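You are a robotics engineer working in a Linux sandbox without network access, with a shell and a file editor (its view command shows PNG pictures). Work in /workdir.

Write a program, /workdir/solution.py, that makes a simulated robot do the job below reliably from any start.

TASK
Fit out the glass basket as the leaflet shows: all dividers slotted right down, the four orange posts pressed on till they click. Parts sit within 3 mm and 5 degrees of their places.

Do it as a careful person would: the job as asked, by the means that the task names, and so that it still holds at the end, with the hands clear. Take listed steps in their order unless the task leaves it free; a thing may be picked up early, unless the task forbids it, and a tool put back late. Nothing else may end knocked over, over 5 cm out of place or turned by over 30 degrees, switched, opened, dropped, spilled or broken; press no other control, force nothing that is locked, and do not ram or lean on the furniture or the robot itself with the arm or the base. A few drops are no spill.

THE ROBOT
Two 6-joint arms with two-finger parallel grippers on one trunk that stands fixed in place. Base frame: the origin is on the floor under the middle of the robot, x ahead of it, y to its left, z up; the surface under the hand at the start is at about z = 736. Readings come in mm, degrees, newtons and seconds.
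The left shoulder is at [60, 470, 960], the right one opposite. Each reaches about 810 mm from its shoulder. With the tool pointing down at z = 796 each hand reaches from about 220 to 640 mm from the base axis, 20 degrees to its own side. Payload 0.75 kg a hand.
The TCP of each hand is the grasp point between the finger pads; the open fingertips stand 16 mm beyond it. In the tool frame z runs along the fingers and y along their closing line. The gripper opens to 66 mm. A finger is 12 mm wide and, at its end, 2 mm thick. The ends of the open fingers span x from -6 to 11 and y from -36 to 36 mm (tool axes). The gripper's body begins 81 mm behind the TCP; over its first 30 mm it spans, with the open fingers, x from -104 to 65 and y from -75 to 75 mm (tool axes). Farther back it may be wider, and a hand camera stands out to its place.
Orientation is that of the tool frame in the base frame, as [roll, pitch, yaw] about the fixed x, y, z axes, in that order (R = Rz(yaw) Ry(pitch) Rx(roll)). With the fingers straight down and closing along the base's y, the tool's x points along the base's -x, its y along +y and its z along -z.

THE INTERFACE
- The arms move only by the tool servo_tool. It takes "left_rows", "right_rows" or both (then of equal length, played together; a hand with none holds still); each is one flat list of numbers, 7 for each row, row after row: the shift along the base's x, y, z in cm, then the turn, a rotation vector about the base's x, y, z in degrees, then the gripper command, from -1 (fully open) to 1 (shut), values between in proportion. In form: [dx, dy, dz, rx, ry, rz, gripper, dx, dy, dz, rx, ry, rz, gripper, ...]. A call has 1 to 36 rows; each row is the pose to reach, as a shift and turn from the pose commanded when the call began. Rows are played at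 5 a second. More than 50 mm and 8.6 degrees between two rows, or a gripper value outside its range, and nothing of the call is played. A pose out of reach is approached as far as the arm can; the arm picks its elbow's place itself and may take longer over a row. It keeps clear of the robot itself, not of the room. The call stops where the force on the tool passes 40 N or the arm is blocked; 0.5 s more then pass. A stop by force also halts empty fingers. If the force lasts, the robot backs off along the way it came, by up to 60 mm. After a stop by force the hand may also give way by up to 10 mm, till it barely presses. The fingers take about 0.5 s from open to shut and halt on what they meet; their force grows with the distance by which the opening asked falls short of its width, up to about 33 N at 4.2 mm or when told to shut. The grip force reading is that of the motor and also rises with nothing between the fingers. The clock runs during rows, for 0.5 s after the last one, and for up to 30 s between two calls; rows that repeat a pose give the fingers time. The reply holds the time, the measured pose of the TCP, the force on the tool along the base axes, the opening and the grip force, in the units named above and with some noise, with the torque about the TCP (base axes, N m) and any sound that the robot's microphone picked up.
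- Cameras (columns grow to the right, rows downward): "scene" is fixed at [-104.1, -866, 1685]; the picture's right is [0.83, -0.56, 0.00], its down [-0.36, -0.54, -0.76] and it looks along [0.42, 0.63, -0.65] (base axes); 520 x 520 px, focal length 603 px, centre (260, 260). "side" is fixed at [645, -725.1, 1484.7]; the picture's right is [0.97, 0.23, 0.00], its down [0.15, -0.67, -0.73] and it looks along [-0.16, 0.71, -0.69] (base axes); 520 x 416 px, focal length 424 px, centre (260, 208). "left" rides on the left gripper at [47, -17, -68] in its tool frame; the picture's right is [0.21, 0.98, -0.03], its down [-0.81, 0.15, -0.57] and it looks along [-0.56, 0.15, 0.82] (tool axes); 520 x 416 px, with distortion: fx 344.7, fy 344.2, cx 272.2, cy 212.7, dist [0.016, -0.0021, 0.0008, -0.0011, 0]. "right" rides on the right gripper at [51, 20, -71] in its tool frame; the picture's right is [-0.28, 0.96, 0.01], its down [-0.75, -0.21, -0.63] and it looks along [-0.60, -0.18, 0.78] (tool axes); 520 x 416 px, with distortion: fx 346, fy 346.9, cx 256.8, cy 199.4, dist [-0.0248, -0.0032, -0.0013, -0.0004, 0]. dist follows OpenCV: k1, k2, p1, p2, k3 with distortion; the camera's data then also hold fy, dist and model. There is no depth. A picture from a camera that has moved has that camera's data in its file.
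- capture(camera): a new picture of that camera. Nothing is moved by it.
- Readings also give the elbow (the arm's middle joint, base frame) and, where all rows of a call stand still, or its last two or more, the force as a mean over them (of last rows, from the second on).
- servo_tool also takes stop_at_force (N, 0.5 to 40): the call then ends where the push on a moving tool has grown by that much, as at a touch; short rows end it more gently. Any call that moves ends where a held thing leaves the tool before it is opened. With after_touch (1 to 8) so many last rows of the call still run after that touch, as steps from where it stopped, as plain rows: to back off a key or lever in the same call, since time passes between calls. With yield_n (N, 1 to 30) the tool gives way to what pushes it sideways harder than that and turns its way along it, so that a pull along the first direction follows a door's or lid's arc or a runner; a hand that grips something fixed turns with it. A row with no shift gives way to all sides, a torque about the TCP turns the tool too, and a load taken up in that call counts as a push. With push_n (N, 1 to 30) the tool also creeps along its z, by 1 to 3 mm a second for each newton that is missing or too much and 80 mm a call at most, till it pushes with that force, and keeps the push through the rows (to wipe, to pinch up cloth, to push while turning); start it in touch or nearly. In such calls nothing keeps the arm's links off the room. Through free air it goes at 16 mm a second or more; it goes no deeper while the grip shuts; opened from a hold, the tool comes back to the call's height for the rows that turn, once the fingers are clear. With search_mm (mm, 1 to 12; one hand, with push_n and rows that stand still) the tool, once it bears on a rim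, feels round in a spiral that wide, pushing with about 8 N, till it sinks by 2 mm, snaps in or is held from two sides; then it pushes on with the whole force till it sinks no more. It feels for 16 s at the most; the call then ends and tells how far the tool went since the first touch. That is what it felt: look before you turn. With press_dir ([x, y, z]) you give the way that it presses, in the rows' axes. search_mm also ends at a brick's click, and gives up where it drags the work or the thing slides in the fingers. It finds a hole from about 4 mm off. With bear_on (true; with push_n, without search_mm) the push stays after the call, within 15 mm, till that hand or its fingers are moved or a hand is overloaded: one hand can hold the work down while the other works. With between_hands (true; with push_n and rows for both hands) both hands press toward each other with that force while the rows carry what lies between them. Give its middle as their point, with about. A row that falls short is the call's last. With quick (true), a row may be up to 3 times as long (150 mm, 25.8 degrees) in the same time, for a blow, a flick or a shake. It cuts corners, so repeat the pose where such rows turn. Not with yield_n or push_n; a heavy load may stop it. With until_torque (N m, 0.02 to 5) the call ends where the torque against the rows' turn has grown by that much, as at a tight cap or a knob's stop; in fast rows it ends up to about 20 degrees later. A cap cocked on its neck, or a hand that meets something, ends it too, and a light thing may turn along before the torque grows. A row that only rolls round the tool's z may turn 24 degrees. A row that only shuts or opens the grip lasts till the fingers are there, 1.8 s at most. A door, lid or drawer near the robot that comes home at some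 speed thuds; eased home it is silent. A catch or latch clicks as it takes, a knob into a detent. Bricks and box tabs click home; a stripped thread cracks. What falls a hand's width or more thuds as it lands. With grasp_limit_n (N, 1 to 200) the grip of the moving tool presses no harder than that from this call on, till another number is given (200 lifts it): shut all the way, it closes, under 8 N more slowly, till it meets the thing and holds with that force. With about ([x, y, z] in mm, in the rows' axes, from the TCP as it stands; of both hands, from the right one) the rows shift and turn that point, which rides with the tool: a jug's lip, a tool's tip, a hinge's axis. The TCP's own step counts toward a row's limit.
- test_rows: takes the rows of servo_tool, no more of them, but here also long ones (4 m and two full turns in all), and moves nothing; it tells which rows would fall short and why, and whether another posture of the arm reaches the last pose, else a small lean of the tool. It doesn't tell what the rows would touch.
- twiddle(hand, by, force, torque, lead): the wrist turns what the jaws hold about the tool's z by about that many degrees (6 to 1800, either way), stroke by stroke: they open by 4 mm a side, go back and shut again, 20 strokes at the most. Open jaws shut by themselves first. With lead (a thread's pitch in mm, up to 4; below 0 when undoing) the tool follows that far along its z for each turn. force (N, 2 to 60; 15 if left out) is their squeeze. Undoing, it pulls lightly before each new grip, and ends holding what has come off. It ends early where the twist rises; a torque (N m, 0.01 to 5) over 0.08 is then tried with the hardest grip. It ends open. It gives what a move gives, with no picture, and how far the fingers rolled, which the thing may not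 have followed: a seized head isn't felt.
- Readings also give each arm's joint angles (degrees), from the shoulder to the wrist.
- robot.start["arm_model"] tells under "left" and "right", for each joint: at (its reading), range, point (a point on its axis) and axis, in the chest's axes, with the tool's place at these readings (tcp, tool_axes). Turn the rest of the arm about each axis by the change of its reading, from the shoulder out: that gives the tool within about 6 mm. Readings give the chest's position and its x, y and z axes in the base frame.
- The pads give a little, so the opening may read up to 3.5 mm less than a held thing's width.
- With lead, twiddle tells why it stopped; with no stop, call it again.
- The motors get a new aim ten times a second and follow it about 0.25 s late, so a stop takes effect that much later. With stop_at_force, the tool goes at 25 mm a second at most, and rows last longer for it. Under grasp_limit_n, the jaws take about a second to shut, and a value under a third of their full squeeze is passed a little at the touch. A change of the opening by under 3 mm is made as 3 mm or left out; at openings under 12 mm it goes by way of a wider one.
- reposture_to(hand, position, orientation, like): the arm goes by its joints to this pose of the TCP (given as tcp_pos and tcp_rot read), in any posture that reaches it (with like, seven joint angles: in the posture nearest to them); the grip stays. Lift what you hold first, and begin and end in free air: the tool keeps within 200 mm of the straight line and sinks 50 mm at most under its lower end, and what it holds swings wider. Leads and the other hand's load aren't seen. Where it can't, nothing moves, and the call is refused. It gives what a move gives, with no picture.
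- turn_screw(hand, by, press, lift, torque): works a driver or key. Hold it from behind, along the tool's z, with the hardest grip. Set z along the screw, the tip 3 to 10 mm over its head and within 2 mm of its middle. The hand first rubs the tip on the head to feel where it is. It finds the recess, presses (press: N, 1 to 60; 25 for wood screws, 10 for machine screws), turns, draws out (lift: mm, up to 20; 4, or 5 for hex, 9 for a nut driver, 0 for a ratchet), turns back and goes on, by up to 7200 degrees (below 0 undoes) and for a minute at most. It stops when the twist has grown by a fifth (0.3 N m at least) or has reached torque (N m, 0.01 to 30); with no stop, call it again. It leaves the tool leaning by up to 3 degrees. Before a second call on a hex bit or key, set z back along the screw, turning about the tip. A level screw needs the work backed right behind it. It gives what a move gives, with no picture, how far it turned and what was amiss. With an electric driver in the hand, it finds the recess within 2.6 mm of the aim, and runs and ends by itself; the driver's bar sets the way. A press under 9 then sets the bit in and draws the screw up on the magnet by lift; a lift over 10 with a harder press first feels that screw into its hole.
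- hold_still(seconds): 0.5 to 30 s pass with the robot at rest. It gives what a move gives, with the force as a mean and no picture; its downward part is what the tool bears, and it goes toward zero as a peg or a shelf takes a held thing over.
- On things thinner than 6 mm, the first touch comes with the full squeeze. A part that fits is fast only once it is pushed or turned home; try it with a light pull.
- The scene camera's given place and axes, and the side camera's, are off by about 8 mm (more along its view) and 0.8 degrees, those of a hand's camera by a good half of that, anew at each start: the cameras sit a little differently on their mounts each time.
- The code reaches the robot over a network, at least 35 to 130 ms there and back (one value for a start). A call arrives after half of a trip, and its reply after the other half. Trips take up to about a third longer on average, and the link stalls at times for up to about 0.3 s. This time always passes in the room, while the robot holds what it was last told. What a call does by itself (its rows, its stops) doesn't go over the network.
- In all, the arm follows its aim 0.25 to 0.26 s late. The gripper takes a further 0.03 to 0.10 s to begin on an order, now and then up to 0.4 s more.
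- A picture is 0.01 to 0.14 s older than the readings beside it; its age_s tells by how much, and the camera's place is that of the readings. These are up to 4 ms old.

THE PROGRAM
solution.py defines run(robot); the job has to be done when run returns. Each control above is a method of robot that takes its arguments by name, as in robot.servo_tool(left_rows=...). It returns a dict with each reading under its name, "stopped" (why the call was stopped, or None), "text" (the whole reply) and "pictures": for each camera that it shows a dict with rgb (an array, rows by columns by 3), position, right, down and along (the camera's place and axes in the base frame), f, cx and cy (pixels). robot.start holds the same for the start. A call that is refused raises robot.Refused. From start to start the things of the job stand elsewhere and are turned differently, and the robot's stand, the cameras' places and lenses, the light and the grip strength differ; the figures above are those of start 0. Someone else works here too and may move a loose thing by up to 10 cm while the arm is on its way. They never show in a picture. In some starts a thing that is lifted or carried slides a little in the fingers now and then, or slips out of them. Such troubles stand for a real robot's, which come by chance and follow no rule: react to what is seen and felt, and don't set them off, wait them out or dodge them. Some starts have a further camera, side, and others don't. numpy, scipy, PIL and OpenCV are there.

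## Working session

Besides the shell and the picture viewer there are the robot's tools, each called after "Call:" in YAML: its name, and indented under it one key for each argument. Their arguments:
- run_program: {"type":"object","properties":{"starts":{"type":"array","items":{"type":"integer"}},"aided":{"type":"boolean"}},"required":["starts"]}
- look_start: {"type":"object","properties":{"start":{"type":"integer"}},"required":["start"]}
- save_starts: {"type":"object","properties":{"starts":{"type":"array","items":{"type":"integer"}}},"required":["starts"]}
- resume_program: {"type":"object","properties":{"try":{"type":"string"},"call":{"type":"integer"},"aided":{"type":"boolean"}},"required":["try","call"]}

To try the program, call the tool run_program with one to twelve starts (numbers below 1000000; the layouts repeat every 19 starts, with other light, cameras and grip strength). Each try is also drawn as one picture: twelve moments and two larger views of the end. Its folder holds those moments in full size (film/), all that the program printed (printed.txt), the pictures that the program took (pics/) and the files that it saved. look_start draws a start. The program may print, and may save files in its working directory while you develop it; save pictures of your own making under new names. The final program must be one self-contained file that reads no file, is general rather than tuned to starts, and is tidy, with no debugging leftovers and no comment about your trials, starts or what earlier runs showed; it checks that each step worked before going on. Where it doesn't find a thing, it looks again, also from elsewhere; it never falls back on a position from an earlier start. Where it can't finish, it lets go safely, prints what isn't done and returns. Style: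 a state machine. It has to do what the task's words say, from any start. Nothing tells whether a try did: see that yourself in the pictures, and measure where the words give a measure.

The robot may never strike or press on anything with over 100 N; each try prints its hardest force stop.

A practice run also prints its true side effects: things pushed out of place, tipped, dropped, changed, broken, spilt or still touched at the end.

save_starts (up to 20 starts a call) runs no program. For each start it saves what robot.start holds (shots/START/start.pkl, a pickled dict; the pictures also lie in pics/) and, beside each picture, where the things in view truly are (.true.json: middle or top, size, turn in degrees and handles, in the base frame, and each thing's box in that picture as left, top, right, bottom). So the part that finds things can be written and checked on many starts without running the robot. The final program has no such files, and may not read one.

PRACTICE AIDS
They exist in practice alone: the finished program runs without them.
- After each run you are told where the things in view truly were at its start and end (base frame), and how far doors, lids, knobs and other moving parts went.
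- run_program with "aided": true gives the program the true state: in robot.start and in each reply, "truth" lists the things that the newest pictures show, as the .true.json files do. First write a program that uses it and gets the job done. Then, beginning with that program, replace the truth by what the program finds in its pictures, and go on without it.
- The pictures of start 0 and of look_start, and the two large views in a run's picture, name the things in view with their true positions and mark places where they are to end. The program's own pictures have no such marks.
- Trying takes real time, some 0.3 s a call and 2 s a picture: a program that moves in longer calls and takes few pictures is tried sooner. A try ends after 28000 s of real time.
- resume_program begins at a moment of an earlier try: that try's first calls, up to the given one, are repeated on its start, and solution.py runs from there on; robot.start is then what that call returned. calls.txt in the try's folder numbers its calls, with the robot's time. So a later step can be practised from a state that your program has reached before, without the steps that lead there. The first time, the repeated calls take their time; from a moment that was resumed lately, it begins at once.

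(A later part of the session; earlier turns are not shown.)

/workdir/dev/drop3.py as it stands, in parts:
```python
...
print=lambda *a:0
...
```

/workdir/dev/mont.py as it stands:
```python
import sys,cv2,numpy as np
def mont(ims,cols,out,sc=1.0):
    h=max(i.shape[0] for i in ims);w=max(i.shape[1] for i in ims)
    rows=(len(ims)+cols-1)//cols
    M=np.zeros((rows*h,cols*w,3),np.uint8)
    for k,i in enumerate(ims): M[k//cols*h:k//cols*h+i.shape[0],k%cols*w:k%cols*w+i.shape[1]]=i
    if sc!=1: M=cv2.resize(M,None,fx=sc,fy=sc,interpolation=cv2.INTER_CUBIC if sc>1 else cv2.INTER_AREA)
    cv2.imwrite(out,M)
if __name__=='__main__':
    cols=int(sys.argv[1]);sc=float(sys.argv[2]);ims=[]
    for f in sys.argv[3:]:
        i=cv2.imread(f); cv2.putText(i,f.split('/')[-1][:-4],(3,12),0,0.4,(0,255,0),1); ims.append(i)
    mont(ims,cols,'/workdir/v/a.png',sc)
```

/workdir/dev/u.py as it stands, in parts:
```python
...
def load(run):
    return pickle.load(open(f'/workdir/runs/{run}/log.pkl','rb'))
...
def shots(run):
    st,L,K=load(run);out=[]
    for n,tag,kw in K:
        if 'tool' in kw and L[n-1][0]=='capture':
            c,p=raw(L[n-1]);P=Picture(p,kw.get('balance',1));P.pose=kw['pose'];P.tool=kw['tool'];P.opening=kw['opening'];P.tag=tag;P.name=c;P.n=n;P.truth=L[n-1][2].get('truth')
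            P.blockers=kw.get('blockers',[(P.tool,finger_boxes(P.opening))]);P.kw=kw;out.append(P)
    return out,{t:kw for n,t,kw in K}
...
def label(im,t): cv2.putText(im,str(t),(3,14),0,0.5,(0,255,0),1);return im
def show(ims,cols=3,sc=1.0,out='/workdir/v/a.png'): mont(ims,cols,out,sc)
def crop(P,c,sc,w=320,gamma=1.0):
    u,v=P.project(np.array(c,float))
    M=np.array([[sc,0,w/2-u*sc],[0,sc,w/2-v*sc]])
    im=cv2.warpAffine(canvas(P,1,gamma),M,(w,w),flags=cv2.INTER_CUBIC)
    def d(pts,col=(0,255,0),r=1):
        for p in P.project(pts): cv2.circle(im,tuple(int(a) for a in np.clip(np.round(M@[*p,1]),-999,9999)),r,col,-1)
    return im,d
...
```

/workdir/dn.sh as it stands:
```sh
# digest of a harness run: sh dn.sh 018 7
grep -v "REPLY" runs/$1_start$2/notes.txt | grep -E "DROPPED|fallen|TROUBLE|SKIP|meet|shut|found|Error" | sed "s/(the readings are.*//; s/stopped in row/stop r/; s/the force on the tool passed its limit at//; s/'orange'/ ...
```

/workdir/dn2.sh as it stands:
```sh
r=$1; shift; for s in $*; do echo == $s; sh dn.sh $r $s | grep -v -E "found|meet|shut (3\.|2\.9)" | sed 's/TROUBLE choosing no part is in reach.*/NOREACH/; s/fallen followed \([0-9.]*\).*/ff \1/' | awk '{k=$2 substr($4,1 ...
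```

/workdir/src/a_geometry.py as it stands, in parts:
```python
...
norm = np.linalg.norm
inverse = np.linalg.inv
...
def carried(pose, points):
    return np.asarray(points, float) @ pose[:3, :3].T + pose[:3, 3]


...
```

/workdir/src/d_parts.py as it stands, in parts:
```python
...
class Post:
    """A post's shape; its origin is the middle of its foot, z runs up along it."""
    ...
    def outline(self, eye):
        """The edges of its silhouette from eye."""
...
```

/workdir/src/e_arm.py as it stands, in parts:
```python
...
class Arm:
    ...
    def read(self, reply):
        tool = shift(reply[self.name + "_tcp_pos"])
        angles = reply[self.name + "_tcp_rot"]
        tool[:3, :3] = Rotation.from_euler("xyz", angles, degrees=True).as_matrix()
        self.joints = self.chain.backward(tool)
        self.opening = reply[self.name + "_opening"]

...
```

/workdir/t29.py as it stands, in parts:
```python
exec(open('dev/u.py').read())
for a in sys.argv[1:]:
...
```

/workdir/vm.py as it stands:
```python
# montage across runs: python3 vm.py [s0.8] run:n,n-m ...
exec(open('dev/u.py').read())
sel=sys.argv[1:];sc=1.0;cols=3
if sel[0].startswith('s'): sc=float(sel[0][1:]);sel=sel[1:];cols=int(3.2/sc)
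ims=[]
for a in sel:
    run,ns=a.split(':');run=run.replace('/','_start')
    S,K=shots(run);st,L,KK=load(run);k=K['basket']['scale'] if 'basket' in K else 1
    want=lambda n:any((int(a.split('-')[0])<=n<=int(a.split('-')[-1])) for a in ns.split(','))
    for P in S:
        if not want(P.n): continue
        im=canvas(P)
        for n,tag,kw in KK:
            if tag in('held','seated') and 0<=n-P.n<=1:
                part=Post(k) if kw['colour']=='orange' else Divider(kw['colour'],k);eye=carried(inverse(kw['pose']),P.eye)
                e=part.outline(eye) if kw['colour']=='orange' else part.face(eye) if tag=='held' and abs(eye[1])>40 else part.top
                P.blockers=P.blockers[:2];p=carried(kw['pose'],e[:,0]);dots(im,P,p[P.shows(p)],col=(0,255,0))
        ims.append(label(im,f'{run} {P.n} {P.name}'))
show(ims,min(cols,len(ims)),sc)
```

Call:
run_program:
  starts: [2,5,9,12]
  aided: true

```text
start 2: the program ran to its end; ended at 1359 s after 829 calls; force stops 2, the hardest at 40 N; side effects: none; picture: runs/020_start2/film.png
truly, at the start (base frame, mm): beige glass basket middle [469.0, -5.0, 775.0], turned -78.0 degrees; grey divider middle [411.0, 424.0, 766.0], turned -176.0 degrees; blue divider middle [559.0, -220.0, 766.0], turned -166.0 degrees; grey divider middle [415.0, 368.0, 766.0], turned -176.0 degrees; blue divider middle [575.0, -275.0, 766.0], turned -164.0 degrees; grey divider middle [419.0, 313.0, 766.0], turned -176.0 degrees; blue divider middle [590.0, -362.0, 766.0], turned -163.0 degrees; grey divider middle [422.0, 258.0, 766.0], turned -176.0 degrees; blue divider middle [603.0, -394.0, 766.0], turned -164.0 degrees; orange stacking post middle [288.0, 332.0, 760.0], turned -158.0 degrees;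 orange stacking post middle [468.0, -348.0, 760.0], turned -14.0 degrees; orange stacking post middle [545.0, 350.0, 760.0], turned -116.0 degrees; orange stacking post middle [703.0, -299.0, 760.0], turned -149.0 degrees; black drain tray middle [580.0, -313.0, 744.0], turned -74.0 degrees; black drain tray middle [417.0, 341.0, 744.0], turned -86.0 degrees
truly, at the end (base frame, mm): beige glass basket middle [467.0, -6.0, 775.0], turned -77.0 degrees; grey divider middle [445.0, 95.0, 771.0], turned -167.0 degrees; blue divider middle [501.0, 2.0, 771.0], turned -77.0 degrees; grey divider middle [460.0, 28.0, 771.0], turned -167.0 degrees; blue divider middle [367.0, -28.0, 771.0], turned -77.0 degrees; grey divider middle [475.0, -40.0, 771.0], turned 13.0 degrees; blue divider middle [569.0, 16.0, 771.0], turned -77.0 degrees; grey divider middle [490.0, -107.0, 771.0], turned 13.0 degrees; blue divider middle [434.0, -14.0, 771.0], turned -77.0 degrees; orange stacking post middle [593.0, 192.0, 829.0], turned 139.0 degrees; orange stacking post middle [466.0, -338.0, 747.0], turned -126.0 degrees; orange stacking post middle [566.0, 297.0, 747.0], turned -153.0 degrees; orange stacking post middle [666.0, -131.0, 829.0], turned -93.0 degrees; black drain tray middle [416.0, 343.0, 744.0], turned -86.0 degrees; black drain tray middle [585.0, -314.0, 744.0], turned -74.0 degrees; new white cartridge middle [668.0, -489.0, 768.0], turned -78.0 degrees

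start 5: the program ran to its end; ended at 1437 s after 792 calls; force stops 0; side effects: none; picture: runs/020_start5/film.png
truly, at the start (base frame, mm): beige glass basket middle [432.0, 110.0, 783.0], turned -163.0 degrees; grey divider middle [361.0, 484.0, 775.0], turned -159.0 degrees; blue divider middle [486.0, -156.0, 775.0], turned -164.0 degrees; grey divider middle [370.0, 452.0, 775.0], turned -161.0 degrees; blue divider middle [500.0, -204.0, 775.0], turned -164.0 degrees; grey divider middle [387.0, 404.0, 775.0], turned -161.0 degrees; blue divider middle [522.0, -264.0, 775.0], turned -168.0 degrees; grey divider middle [403.0, 357.0, 775.0], turned -161.0 degrees; blue divider middle [528.0, -300.0, 775.0], turned -172.0 degrees; orange stacking post middle [268.0, 389.0, 769.0], turned 39.0 degrees; orange stacking post middle [395.0, -260.0, 769.0], turned 32.0 degrees; orange stacking post middle [488.0, 466.0, 769.0], turned -69.0 degrees; orange stacking post middle [590.0, -204.0, 769.0], turned 41.0 degrees; black drain tray middle [507.0, -228.0, 755.0], turned -74.0 degrees; black drain tray middle [378.0, 428.0, 755.0], turned -71.0 degrees; new white cartridge middle [628.0, -374.0, 780.0], turned -77.0 degrees
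truly, at the end (base frame, mm): beige glass basket middle [430.0, 110.0, 783.0], turned -163.0 degrees; grey divider middle [402.0, 199.0, 779.0], turned 17.0 degrees; blue divider middle [400.0, 101.0, 779.0], turned -73.0 degrees; grey divider middle [420.0, 140.0, 779.0], turned -163.0 degrees; blue divider middle [341.0, 83.0, 779.0], turned -73.0 degrees; grey divider middle [439.0, 80.0, 779.0], turned -163.0 degrees; blue divider middle [460.0, 119.0, 779.0], turned -73.0 degrees; grey divider middle [458.0, 20.0, 779.0], turned -163.0 degrees; blue divider middle [520.0, 137.0, 779.0], turned -73.0 degrees; orange stacking post middle [528.0, 298.0, 832.0], turned 130.0 degrees; orange stacking post middle [331.0, -78.0, 832.0], turned -154.0 degrees; orange stacking post middle [618.0, 12.0, 832.0], turned 67.0 degrees; orange stacking post middle [242.0, 208.0, 832.0], turned 92.0 degrees; black drain tray middle [381.0, 428.0, 755.0], turned -70.0 degrees; black drain tray middle [507.0, -228.0, 755.0], turned -74.0 degrees; new white cartridge middle [628.0, -374.0, 780.0], turned -77.0 degrees

start 9: the program ran to its end; ended at 1343 s after 747 calls; force stops 0; side effects: none; picture: runs/020_start9/film.png
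truly, at the start (base frame, mm): beige glass basket middle [419.0, 140.0, 775.0], turned -82.0 degrees; grey divider middle [379.0, 539.0, 766.0], turned -179.0 degrees; blue divider middle [507.0, -118.0, 766.0], turned 178.0 degrees; grey divider middle [381.0, 487.0, 766.0], turned -179.0 degrees; blue divider middle [505.0, -170.0, 766.0], turned 178.0 degrees; grey divider middle [382.0, 436.0, 766.0], turned -179.0 degrees; blue divider middle [504.0, -221.0, 766.0], turned 178.0 degrees; grey divider middle [383.0, 385.0, 766.0], turned -179.0 degrees; blue divider middle [502.0, -272.0, 766.0], turned 178.0 degrees; orange stacking post middle [262.0, 459.0, 761.0], turned -11.0 degrees; orange stacking post middle [376.0, -190.0, 761.0], turned 74.0 degrees; orange stacking post middle [500.0, 464.0, 761.0], turned 60.0 degrees; orange stacking post middle [624.0, -199.0, 761.0], turned -73.0 degrees; black drain tray middle [505.0, -195.0, 746.0], turned -92.0 degrees; black drain tray middle [381.0, 462.0, 746.0], turned -89.0 degrees
truly, at the end (base frame, mm): beige glass basket middle [418.0, 140.0, 775.0], turned -83.0 degrees; grey divider middle [406.0, 235.0, 770.0], turned -173.0 degrees; blue divider middle [387.0, 136.0, 770.0], turned -83.0 degrees; grey divider middle [430.0, 45.0, 770.0], turned 7.0 degrees; blue divider middle [513.0, 152.0, 770.0], turned -83.0 degrees; grey divider middle [414.0, 172.0, 770.0], turned -173.0 degrees; blue divider middle [323.0, 128.0, 770.0], turned -83.0 degrees; grey divider middle [422.0, 109.0, 770.0], turned -173.0 degrees; blue divider middle [450.0, 144.0, 770.0], turned -83.0 degrees; orange stacking post middle [550.0, 312.0, 825.0], turned 84.0 degrees; orange stacking post middle [110.0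, -168.0, 56.0], turned -42.0 degrees; orange stacking post middle [246.0, 272.0, 825.0], turned -52.0 degrees; orange stacking post middle [590.0, 8.0, 825.0], turned -82.0 degrees; black drain tray middle [381.0, 462.0, 746.0], turned -89.0 degrees; black drain tray middle [505.0, -195.0, 746.0], turned -92.0 degrees; new white cartridge middle [589.0, -399.0, 771.0], turned -82.0 degrees

start 12: the program ran to its end; ended at 973 s after 624 calls; force stops 0; side effects: none; picture: runs/020_start12/film.png
truly, at the start (base frame, mm): beige glass basket middle [463.0, 25.0, 777.0], turned -76.0 degrees; grey divider middle [423.0, 418.0, 769.0], turned -169.0 degrees; blue divider middle [536.0, -245.0, 769.0], turned -163.0 degrees; grey divider middle [429.0, 379.0, 769.0], turned -169.0 degrees; blue divider middle [548.0, -281.0, 769.0], turned -165.0 degrees; grey divider middle [440.0, 326.0, 769.0], turned -169.0 degrees; blue divider middle [563.0, -333.0, 769.0], turned -165.0 degrees; grey divider middle [449.0, 288.0, 769.0], turned -165.0 degrees; blue divider middle [585.0, -396.0, 769.0], turned -166.0 degrees; orange stacking post middle [311.0, 328.0, 763.0], turned 3.0 degrees; orange stacking post middle [444.0, -340.0, 763.0], turned -107.0 degrees; orange stacking post middle [558.0, 377.0, 763.0], turned -27.0 degrees; orange stacking post middle [666.0, -276.0, 763.0], turned 180.0 degrees; black drain tray middle [434.0, 352.0, 747.0], turned -79.0 degrees; black drain tray middle [556.0, -307.0, 747.0], turned -75.0 degrees
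truly, at the end (base frame, mm): beige glass basket middle [458.0, 30.0, 777.0], turned -74.0 degrees; grey divider middle [486.0, -68.0, 773.0], turned 16.0 degrees; blue divider middle [361.0, 3.0, 773.0], turned -74.0 degrees; grey divider middle [430.0, 127.0, 773.0], turned -164.0 degrees; blue divider middle [426.0, 21.0, 773.0], turned -74.0 degrees; grey divider middle [467.0, -3.0, 773.0], turned -164.0 degrees; blue divider middle [491.0, 38.0, 773.0], turned -74.0 degrees; grey divider middle [449.0, 62.0, 773.0], turned -164.0 degrees; blue divider middle [556.0, 57.0, 773.0], turned -74.0 degrees; orange stacking post middle [317.0, 332.0, 763.0], turned 3.0 degrees; orange stacking post middle [444.0, -340.0, 763.0], turned -107.0 degrees; orange stacking post middle [524.0, 386.0, 749.0], turned 120.0 degrees; orange stacking post middle [666.0, -276.0, 763.0], turned 180.0 degrees; black drain tray middle [440.0, 355.0, 747.0], turned -79.0 degrees; black drain tray middle [556.0, -307.0, 747.0], turned -74.0 degrees; new white cartridge middle [647.0, -475.0, 771.0], turned -79.0 degrees
```

```bash
cd /workdir && sh dn2.sh 020 2 5 9 12; tail -25 runs/020_start12/notes.txt | cut -c1-170
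```

```text
== 2
[93] DROPPED grey [418.74 364.84 151.6]
[143] TROUBLE picking stop r 6 (left hand): the held thing left the tool; the commanded pose is now 
[263] DROPPED grey [427.9 253.57 165.39]
[386] DROPPED blue [ 595.01 -400.82 159.1]
[474] TROUBLE slotting something is in the way 
[562] DROPPED orange [583.8 256.43 125.01]
[601] fallen 0.89 [568.37 292.6 16.6] [-1. 0. 0.] 116.88
[686] TROUBLE pressing the part has not entered its seat 
[710] TROUBLE pressing the part has not entered its seat 
[727] TROUBLE pegging stop r 11 (left hand): 40 N 
[752] TROUBLE pressing the part in the hand is not in sight 
[769] TROUBLE pegging stop r 12 (left hand): 40 N 
[798] TROUBLE pressing the part in the hand is not in sight 
[817] TROUBLE pegging the part in the hand is not in sight 
[826] SKIP near left post
== 5
[70] DROPPED grey [418.47 251.4 188.65]
[109] fallen 0.87 [415.48 218.0 40.5] [ 0.1 0.9 -0.0] -74.74
[113] ff 0.58
[117] shut 0.00 [-0.53 -0.6 -0.0 2.8 -2.7 5.2]
[117] TROUBLE picking the fingers missed the part 
[157] fallen 0.72 [423.63 215.4 41.6] [0.2 0.9 0. ] -74.46
[161] ff 0.68
[166] shut 56.50 [ 0.03 -0.0 -0.1 1.3 -0.7 1.2 ]
[271] DROPPED grey [403.95 355.18 199.4]
[473] DROPPED orange [493.25 454.98 124.1]
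[512] fallen 0.89 [463.93 470.5 15.7] [-1. -0.0 0.0] 142.39
[542] ff 0.96
[547] shut 19.00 [-0.51 0.1 -0.1 -0.5 -1.5 1.0]
[593] fallen 0.87 [490.01 464.9 16.2] [-1. -0. 0.] 100.67
[597] ff 0.93
[605] shut 19.00 [ 0.05 -0.2 -0.3 2.5 0.2 -0.6]
[636] DROPPED orange [ 592.14 -207.19 139.4]
[716] DROPPED orange [ 394.03 -263.95 114.5]
[755] fallen 0.80 [ 405.78 -305.3 17.9] [-1. 0. 0.] -70.48
[758] ff 0.92
[762] shut 19.00 [ 0.05 -0.0 0.1 1.8 0.3 -0.0]
== 9
[94] DROPPED grey [381.05 483.31 199.5]
[133] fallen 0.85 [382.18 510.5 26.2 ] [-0. 1. -0.0] 86.57
[185] ff 0.41
[189] shut 56.00 [-0.03 0.0 0.2 0.1 -0.2 -0.7]
[281] DROPPED blue [506.63 65.33 234.6]
[320] fallen 0.85 [528.45 65.4 68.1] [-0. -1. -0.0] -9.44
[323] ff 0.67
[329] shut 57.70 [-0.08 -0.2 0.2 0.6 0.1 2.2]
[410] DROPPED orange [512.54 428.75 124.8]
[449] fallen 0.88 [467.28 406.8 15.4] [-1. -0. 0.0] -152.91
[506] ff 0.86
[514] shut 19.50 [-0.13 0.1 0.0 -1. 0.7 -0.6]
[553] DROPPED orange [ 356.54 -173.14 127.1]
[592] fallen 0.26 [ 281.4 -472.71 16.1 ] [-1. -0. 0.] 93.58
[592] NOREACH
[630] fallen 0.23 [177.37 306.7 15.1] [-1. -0.0 -0.0] 91.19
[630] NOREACH
[668] fallen 0.22 [411.51 725.6 12.8 ] [-1. 0. -0.0] -81.83
[668] NOREACH
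[706] fallen 0.35 [182.21 264.3 9.4 ] [-1. 0. -0.] 93.52
[706] NOREACH
[706] SKIP near right post
== 12
[69] DROPPED grey [425.27 415.32 159.7]
[108] fallen 0.47 [426.65 410.7 21.5] [-0.0 0.9 0.4] 102.24
[194] ff 0.33
[201] shut 59.30 [ 0.02 -0.2 -0.1 1.1 0.0 2.7]
[385] DROPPED orange [558.69 376.84 86.8 ]
[429] TROUBLE picking the part is no longer where it was 
[490] TROUBLE pressing the part has not entered its seat 
[521] TROUBLE pressing the part has not entered its seat 
[552] TROUBLE pressing the part has not entered its seat 
[583] TROUBLE pressing the part has not entered its seat 
[614] TROUBLE pressing the part has not entered its seat 
[621] SKIP far left post
[571] in fingers 0.73 1 [-0.01 -0.24 -0.    0.37 -0.03 -0.4 ]
[571] basket [-0.13 -0.29 -0.39]
[580] over peg [-0.43 -0.73 -0.06  0.73 -0.53  2.75]
[583] in fingers 0.75 1 [-0.01 -0.32  0.   -0.26 -0.04  0.48]
[583] basket [-0.05 -0.14 -0.04]
[583] entry [1.89 1.46] 7.17 7.63
[583] TROUBLE pressing the part has not entered its seat 
[596] basket [ 0.39 -0.29  0.52]
[596] carry strain 0
[602] in fingers 0.73 1 [-0.02 -0.3   0.   -0.38  0.04  0.32]
[602] basket [-0.11 -0.41  0.17]
[604] settle 1 [-0.87  1.1  -3.21]
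[605] settle 2 [-0.99  1.21 -3.14]
[606] settle 3 [-1.22  1.15 -2.95]
[607] settle 4 [-1.22  1.18 -2.97]
[608] settle 5 [-1.13  1.18 -2.98]
[609] settle 6 [-1.14  1.05 -2.98]
[610] settle 7 [-1.05  1.02 -2.98]
[611] over peg [-0.4  -0.84  0.3   0.59 -0.23  2.91]
[614] in fingers 0.74 1 [-0.01 -0.25  0.   -0.54 -0.17  0.62]
[614] basket [ 0.01 -0.23  0.22]
[614] entry [0.82 0.97] 8.36 8.78
[614] TROUBLE pressing the part has not entered its seat 
[621] SKIP far left post
[624] real 1253.60 cpu 88.21
```

```bash
cd /workdir && grep -E "^\[(46[5-9]|47[0-4])\]" runs/020_start2/notes.txt | cut -c1-120; grep -E "^\[(6[5-9].|7[0-2].)\]" runs/020_start2/notes.txt | grep -v basket | cut -c1-120; grep -E "^\[(4[0-7].)\] (post|shut|plan|at part)" runs/020_start12/notes.txt | cut -c1-100;  python3 vm.py s0.8 020/2:469-471,681-686,705-706 020/12:463-465,477-481
```

```text
[465] carry strain 0.86
[470] in fingers 0.71 5 [  0.14   0.81   0.12  -6.1   -0.02 -29.41]
[470] basket [0.21 0.26 0.03]
[472] settle 1 [1.84 2.42 2.66]
[473] settle 2 [-1.84 -1.49 -2.9 ]
[474] settle 3 [1.01 1.25 6.54]
[474] TROUBLE slotting something is in the way 
[652] in fingers 0.93 1 [ 0.06 -1.    0.    0.08  0.05  0.13]
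[652] entry [0.16 0.64] -7.67 -7.36
[653] REPLY {'heard': 'snap'}
[653] press 22 [5.6, 5.4, 21.3]
[659] seated 0.96 1.29 [0.96 0.96] [ 0.11 -0.61]
[659] ==== near left post
[659] plan 1.34 right [ 1.93  0.   29.6 ] 25.00 [ 464.71 -352.5   735.75]
[663] post followed 0.96 [ 0.   -0.   -0.   -0.36  0.11 -0.01]
[669] at part [-0.08  0.28  0.03  0.39 -0.37 -0.11]
[670] shut 21.10 [ 0.26 -0.03 -0.26  2.31  0.18  1.18]
[672] carry strain 0.53
[677] in fingers 0.62 1 [ 0.07 -0.63  0.    3.86 -1.56 -5.23]
[679] over peg [-0.01 -0.08  0.25 -0.43  0.21 -0.38]
[682] in fingers 0.89 1 [-0.01 -0.12 -0.   -4.7   1.35  5.13]
[682] entry [3.7  4.37] 0.53 0.63
[683] press 22 [2.1, 0.4, 17.1]
[686] in fingers 0.54 1 [ 0.1  -1.56  0.   -6.08 -0.96  8.23]
[686] entry [ 4.47 18.27] -13.80 -13.63
[686] TROUBLE pressing the part has not entered its seat 
[699] carry strain 0.65
[705] in fingers 0.73 1 [ 0.03 -0.7  -0.   -8.76 -0.57  9.5 ]
[707] over peg [-0.34 -0.18 -0.02 -0.4  -0.   -1.21]
[710] in fingers 0.69 1 [-0.03  0.14 -0.   -3.5   0.5   4.56]
[710] entry [2.01 0.2 ] 6.63 6.80
[710] TROUBLE pressing the part has not entered its seat 
[723] carry strain 0.83
[727] REPLY {'stopped': 'stopped in row 11 (left hand): the force on the tool passed its limit at 40 N (the readings are
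[727] TROUBLE pegging stopped in row 11 (left hand): the force on the tool passed its limit at 40 N (the readings are fr
[416] post [316.01 321.19   4.29] [0.96 0.96 0.96 0.96]
[416] post [519.24 376.46   3.97] [0.92 0.86 0.74 0.84]
[425] post [ 449.18 -341.16    4.14] [0.96 0.96 0.   0.  ]
[425] post [ 671.77 -276.26    4.15] [0.96 0.96 0.96 0.96]
[425] plan 0.14 left [ 1.93  0.   29.1 ] 25.00 [519.24 376.46 738.19]
[429] post followed 0.39 [ 0.   -0.   -0.   -2.06  2.87 -0.  ]
[459] post [315.94 321.28   4.28] [0.96 0.96 0.95 0.96]
[459] post [521.81 377.76   4.06] [0.6  0.96 0.81 0.51]
[468] post [ 449.14 -341.45    4.16] [0.96 0.96 0.   0.  ]
[468] post [ 671.68 -276.29    4.01] [0.96 0.96 0.96 0.96]
[468] plan 0.14 left [ 1.93  0.   29.1 ] 25.00 [521.81 377.76 738.28]
[472] post followed 0.38 [-0.   -0.    0.   -1.02  1.42  0.01]
[477] at part [-0.03 -0.19 -0.17  1.22  0.22  0.33]
[478] shut 20.20 [-0.03 -0.17  0.13  0.6  -0.72  0.89]
```

View /workdir/v/a.png

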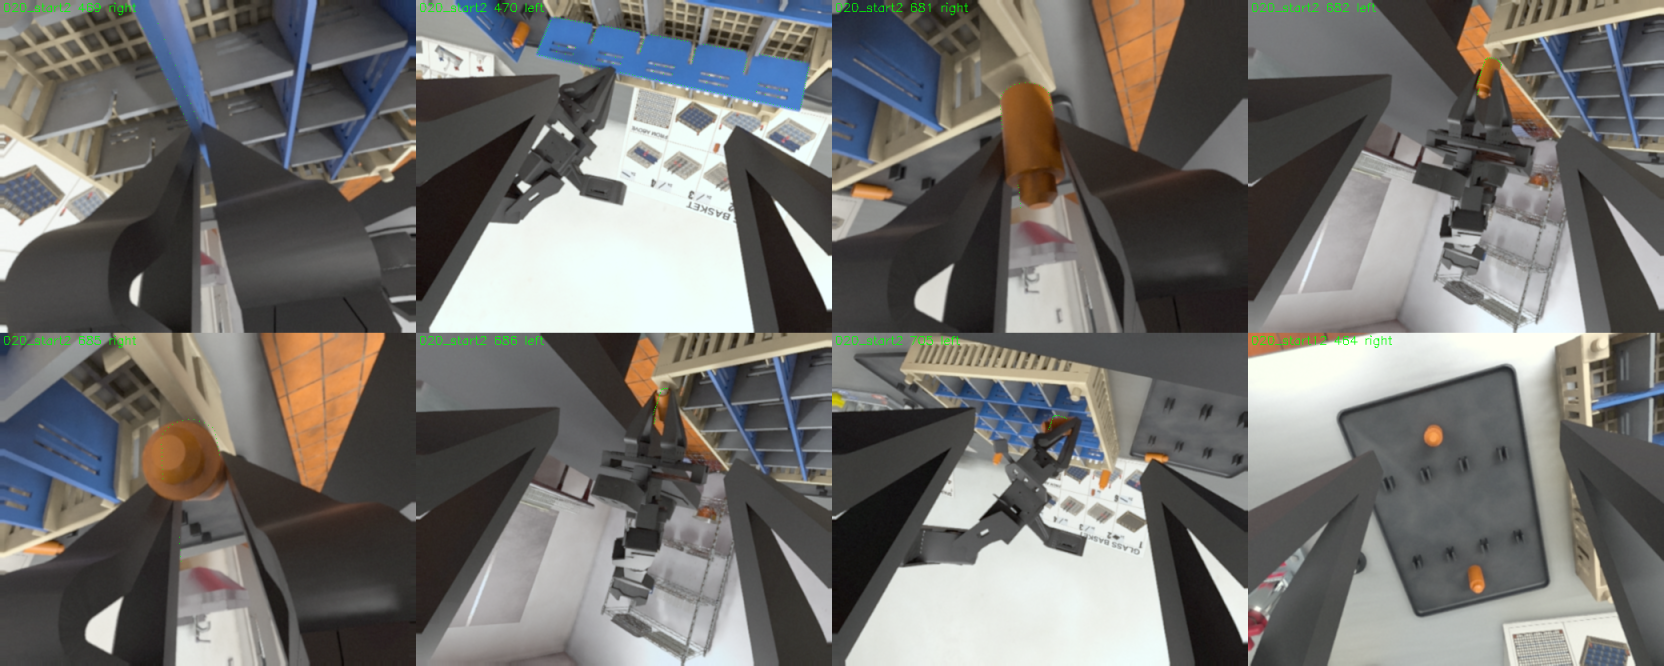

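```bash
cd /workdir && grep -E "^\[(4[2-6].)\]" runs/020_start2/notes.txt | grep -E "plan|followed|shut|meet|fingers" | cut -c1-110; python3 - <<'EOF'
import glob,re,numpy as np
rows=[]
for f in sorted(glob.glob('runs/01[2-9]_*/notes.txt')+glob.glob('runs/02*/notes.txt')):
    L=open(f).read().split('\n')
    for i,l in enumerate(L):
        if 'over peg' in l:
            seg=[]
            for m in L[i+1:]:
                seg.append(m)
                if 'TROUBLE' in m or 'seated' in m: break
            e=[m for m in seg if ' entry ' in m]
            if e:
                v=np.array(re.sub(r'[\[\]]',' ',e[0].split('entry')[1]).split(),float)
                rows.append((round(v[3],1),round(np.hypot(*v[:2]),1),sum(' press ' in m for m in seg),'ok' if any('snap' in m for m in seg) else 'BAD'))
rows.sort(reverse=True);print(len(rows),' '.join('%.1f/%.1f/%d%s'%r for r in rows[:40]))
EOF
cat > vc.py <<'EOF'
# crops round the held post: python3 vc.py run:n ...
exec(open('dev/u.py').read())
ims=[]
for a in sys.argv[1:]:
    run,n=a.split(':');n=int(n);run=run.replace('/','_start');S,K=shots(run);st,L,KK=load(run);k=K['basket']['scale']
    kw=[kw for m,t,kw in KK if t=='held' and m==n]
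    pose=kw[0]['pose'] if kw else None
    for P in [P for P in S if P.n<=n][-2 if kw else -1:]:
        c=carried(pose,20*Z) if kw else carried(P.tool,[-20,0,75]);im,d=crop(P,c,min(4,norm(c-P.eye)/90),260,0.7)
        if kw: d(carried(pose,Post(k).outline(carried(inverse(pose),P.eye))[:,0]),r=0)
        ims.append(label(im,f'{a} {P.name}'))
show(ims,6)
EOF
python3 vc.py 020/2:677 020/2:682 020/2:686 020/2:705 020/12:429 020/12:472 020/12:571
```

```text
[425] plan 0.74 right [-67.31   0.   -15.86] 15.00 [ 593.61 -403.72  797.22]
[428] divider followed 0.89 [-0.    0.   -0.09  0.03 -0.1   0.01] 1
[431] shut 3.50 [-0.03 -0.16 -0.07  0.77  1.81  0.75]
[438] in fingers 0.81 1 [ 0.02 -0.11  0.09  1.86 -0.03  0.61]
[448] in fingers 0.79 1 [ 0.1   0.03  0.04  0.33  0.06 -0.28]
[454] plan 1.26 right [-66.81   0.   -15.14] 20.00 [ 555.13 -224.69  797.29]
[458] divider followed 0.86 [-0.   -0.    0.03  0.32 -1.3   0.01] 0
[463] shut 3.50 [ 0.2   0.2   0.01 -0.56  0.45 -0.71]
110 8.8/1.3/0BAD 7.7/2.6/0BAD 7.6/2.4/0BAD 6.8/2.0/0BAD 6.0/6.3/0BAD 5.8/3.9/0BAD 0.6/5.7/1BAD -0.3/1.8/2BAD -0.7/0.8/1ok -0.8/0.5/1ok -0.8/0.1/1ok -0.9/1.9/1ok -0.9/1.4/1ok -0.9/1.1/1ok -1.2/2.2/1ok -1.2/2.0/1ok -1.2/1.7/1ok -1.2/0.9/1ok -1.3/1.8/0ok -1.3/0.7/2ok -1.3/0.5/1ok -1.4/2.4/1ok -1.4/1.1/1ok -1.4/1.0/1ok -1.4/0.8/1ok -1.5/1.4/1ok -1.6/1.6/1ok -1.6/0.7/1ok -1.6/0.6/1ok -1.7/1.2/1ok -1.7/0.7/1ok -1.8/1.8/1ok -1.8/0.6/1ok -1.8/0.5/1ok -1.9/1.4/2ok -1.9/0.7/1ok -2.0/1.1/1ok -2.0/1.1/1ok -2.0/0.9/1ok -2.1/1.6/1ok
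```

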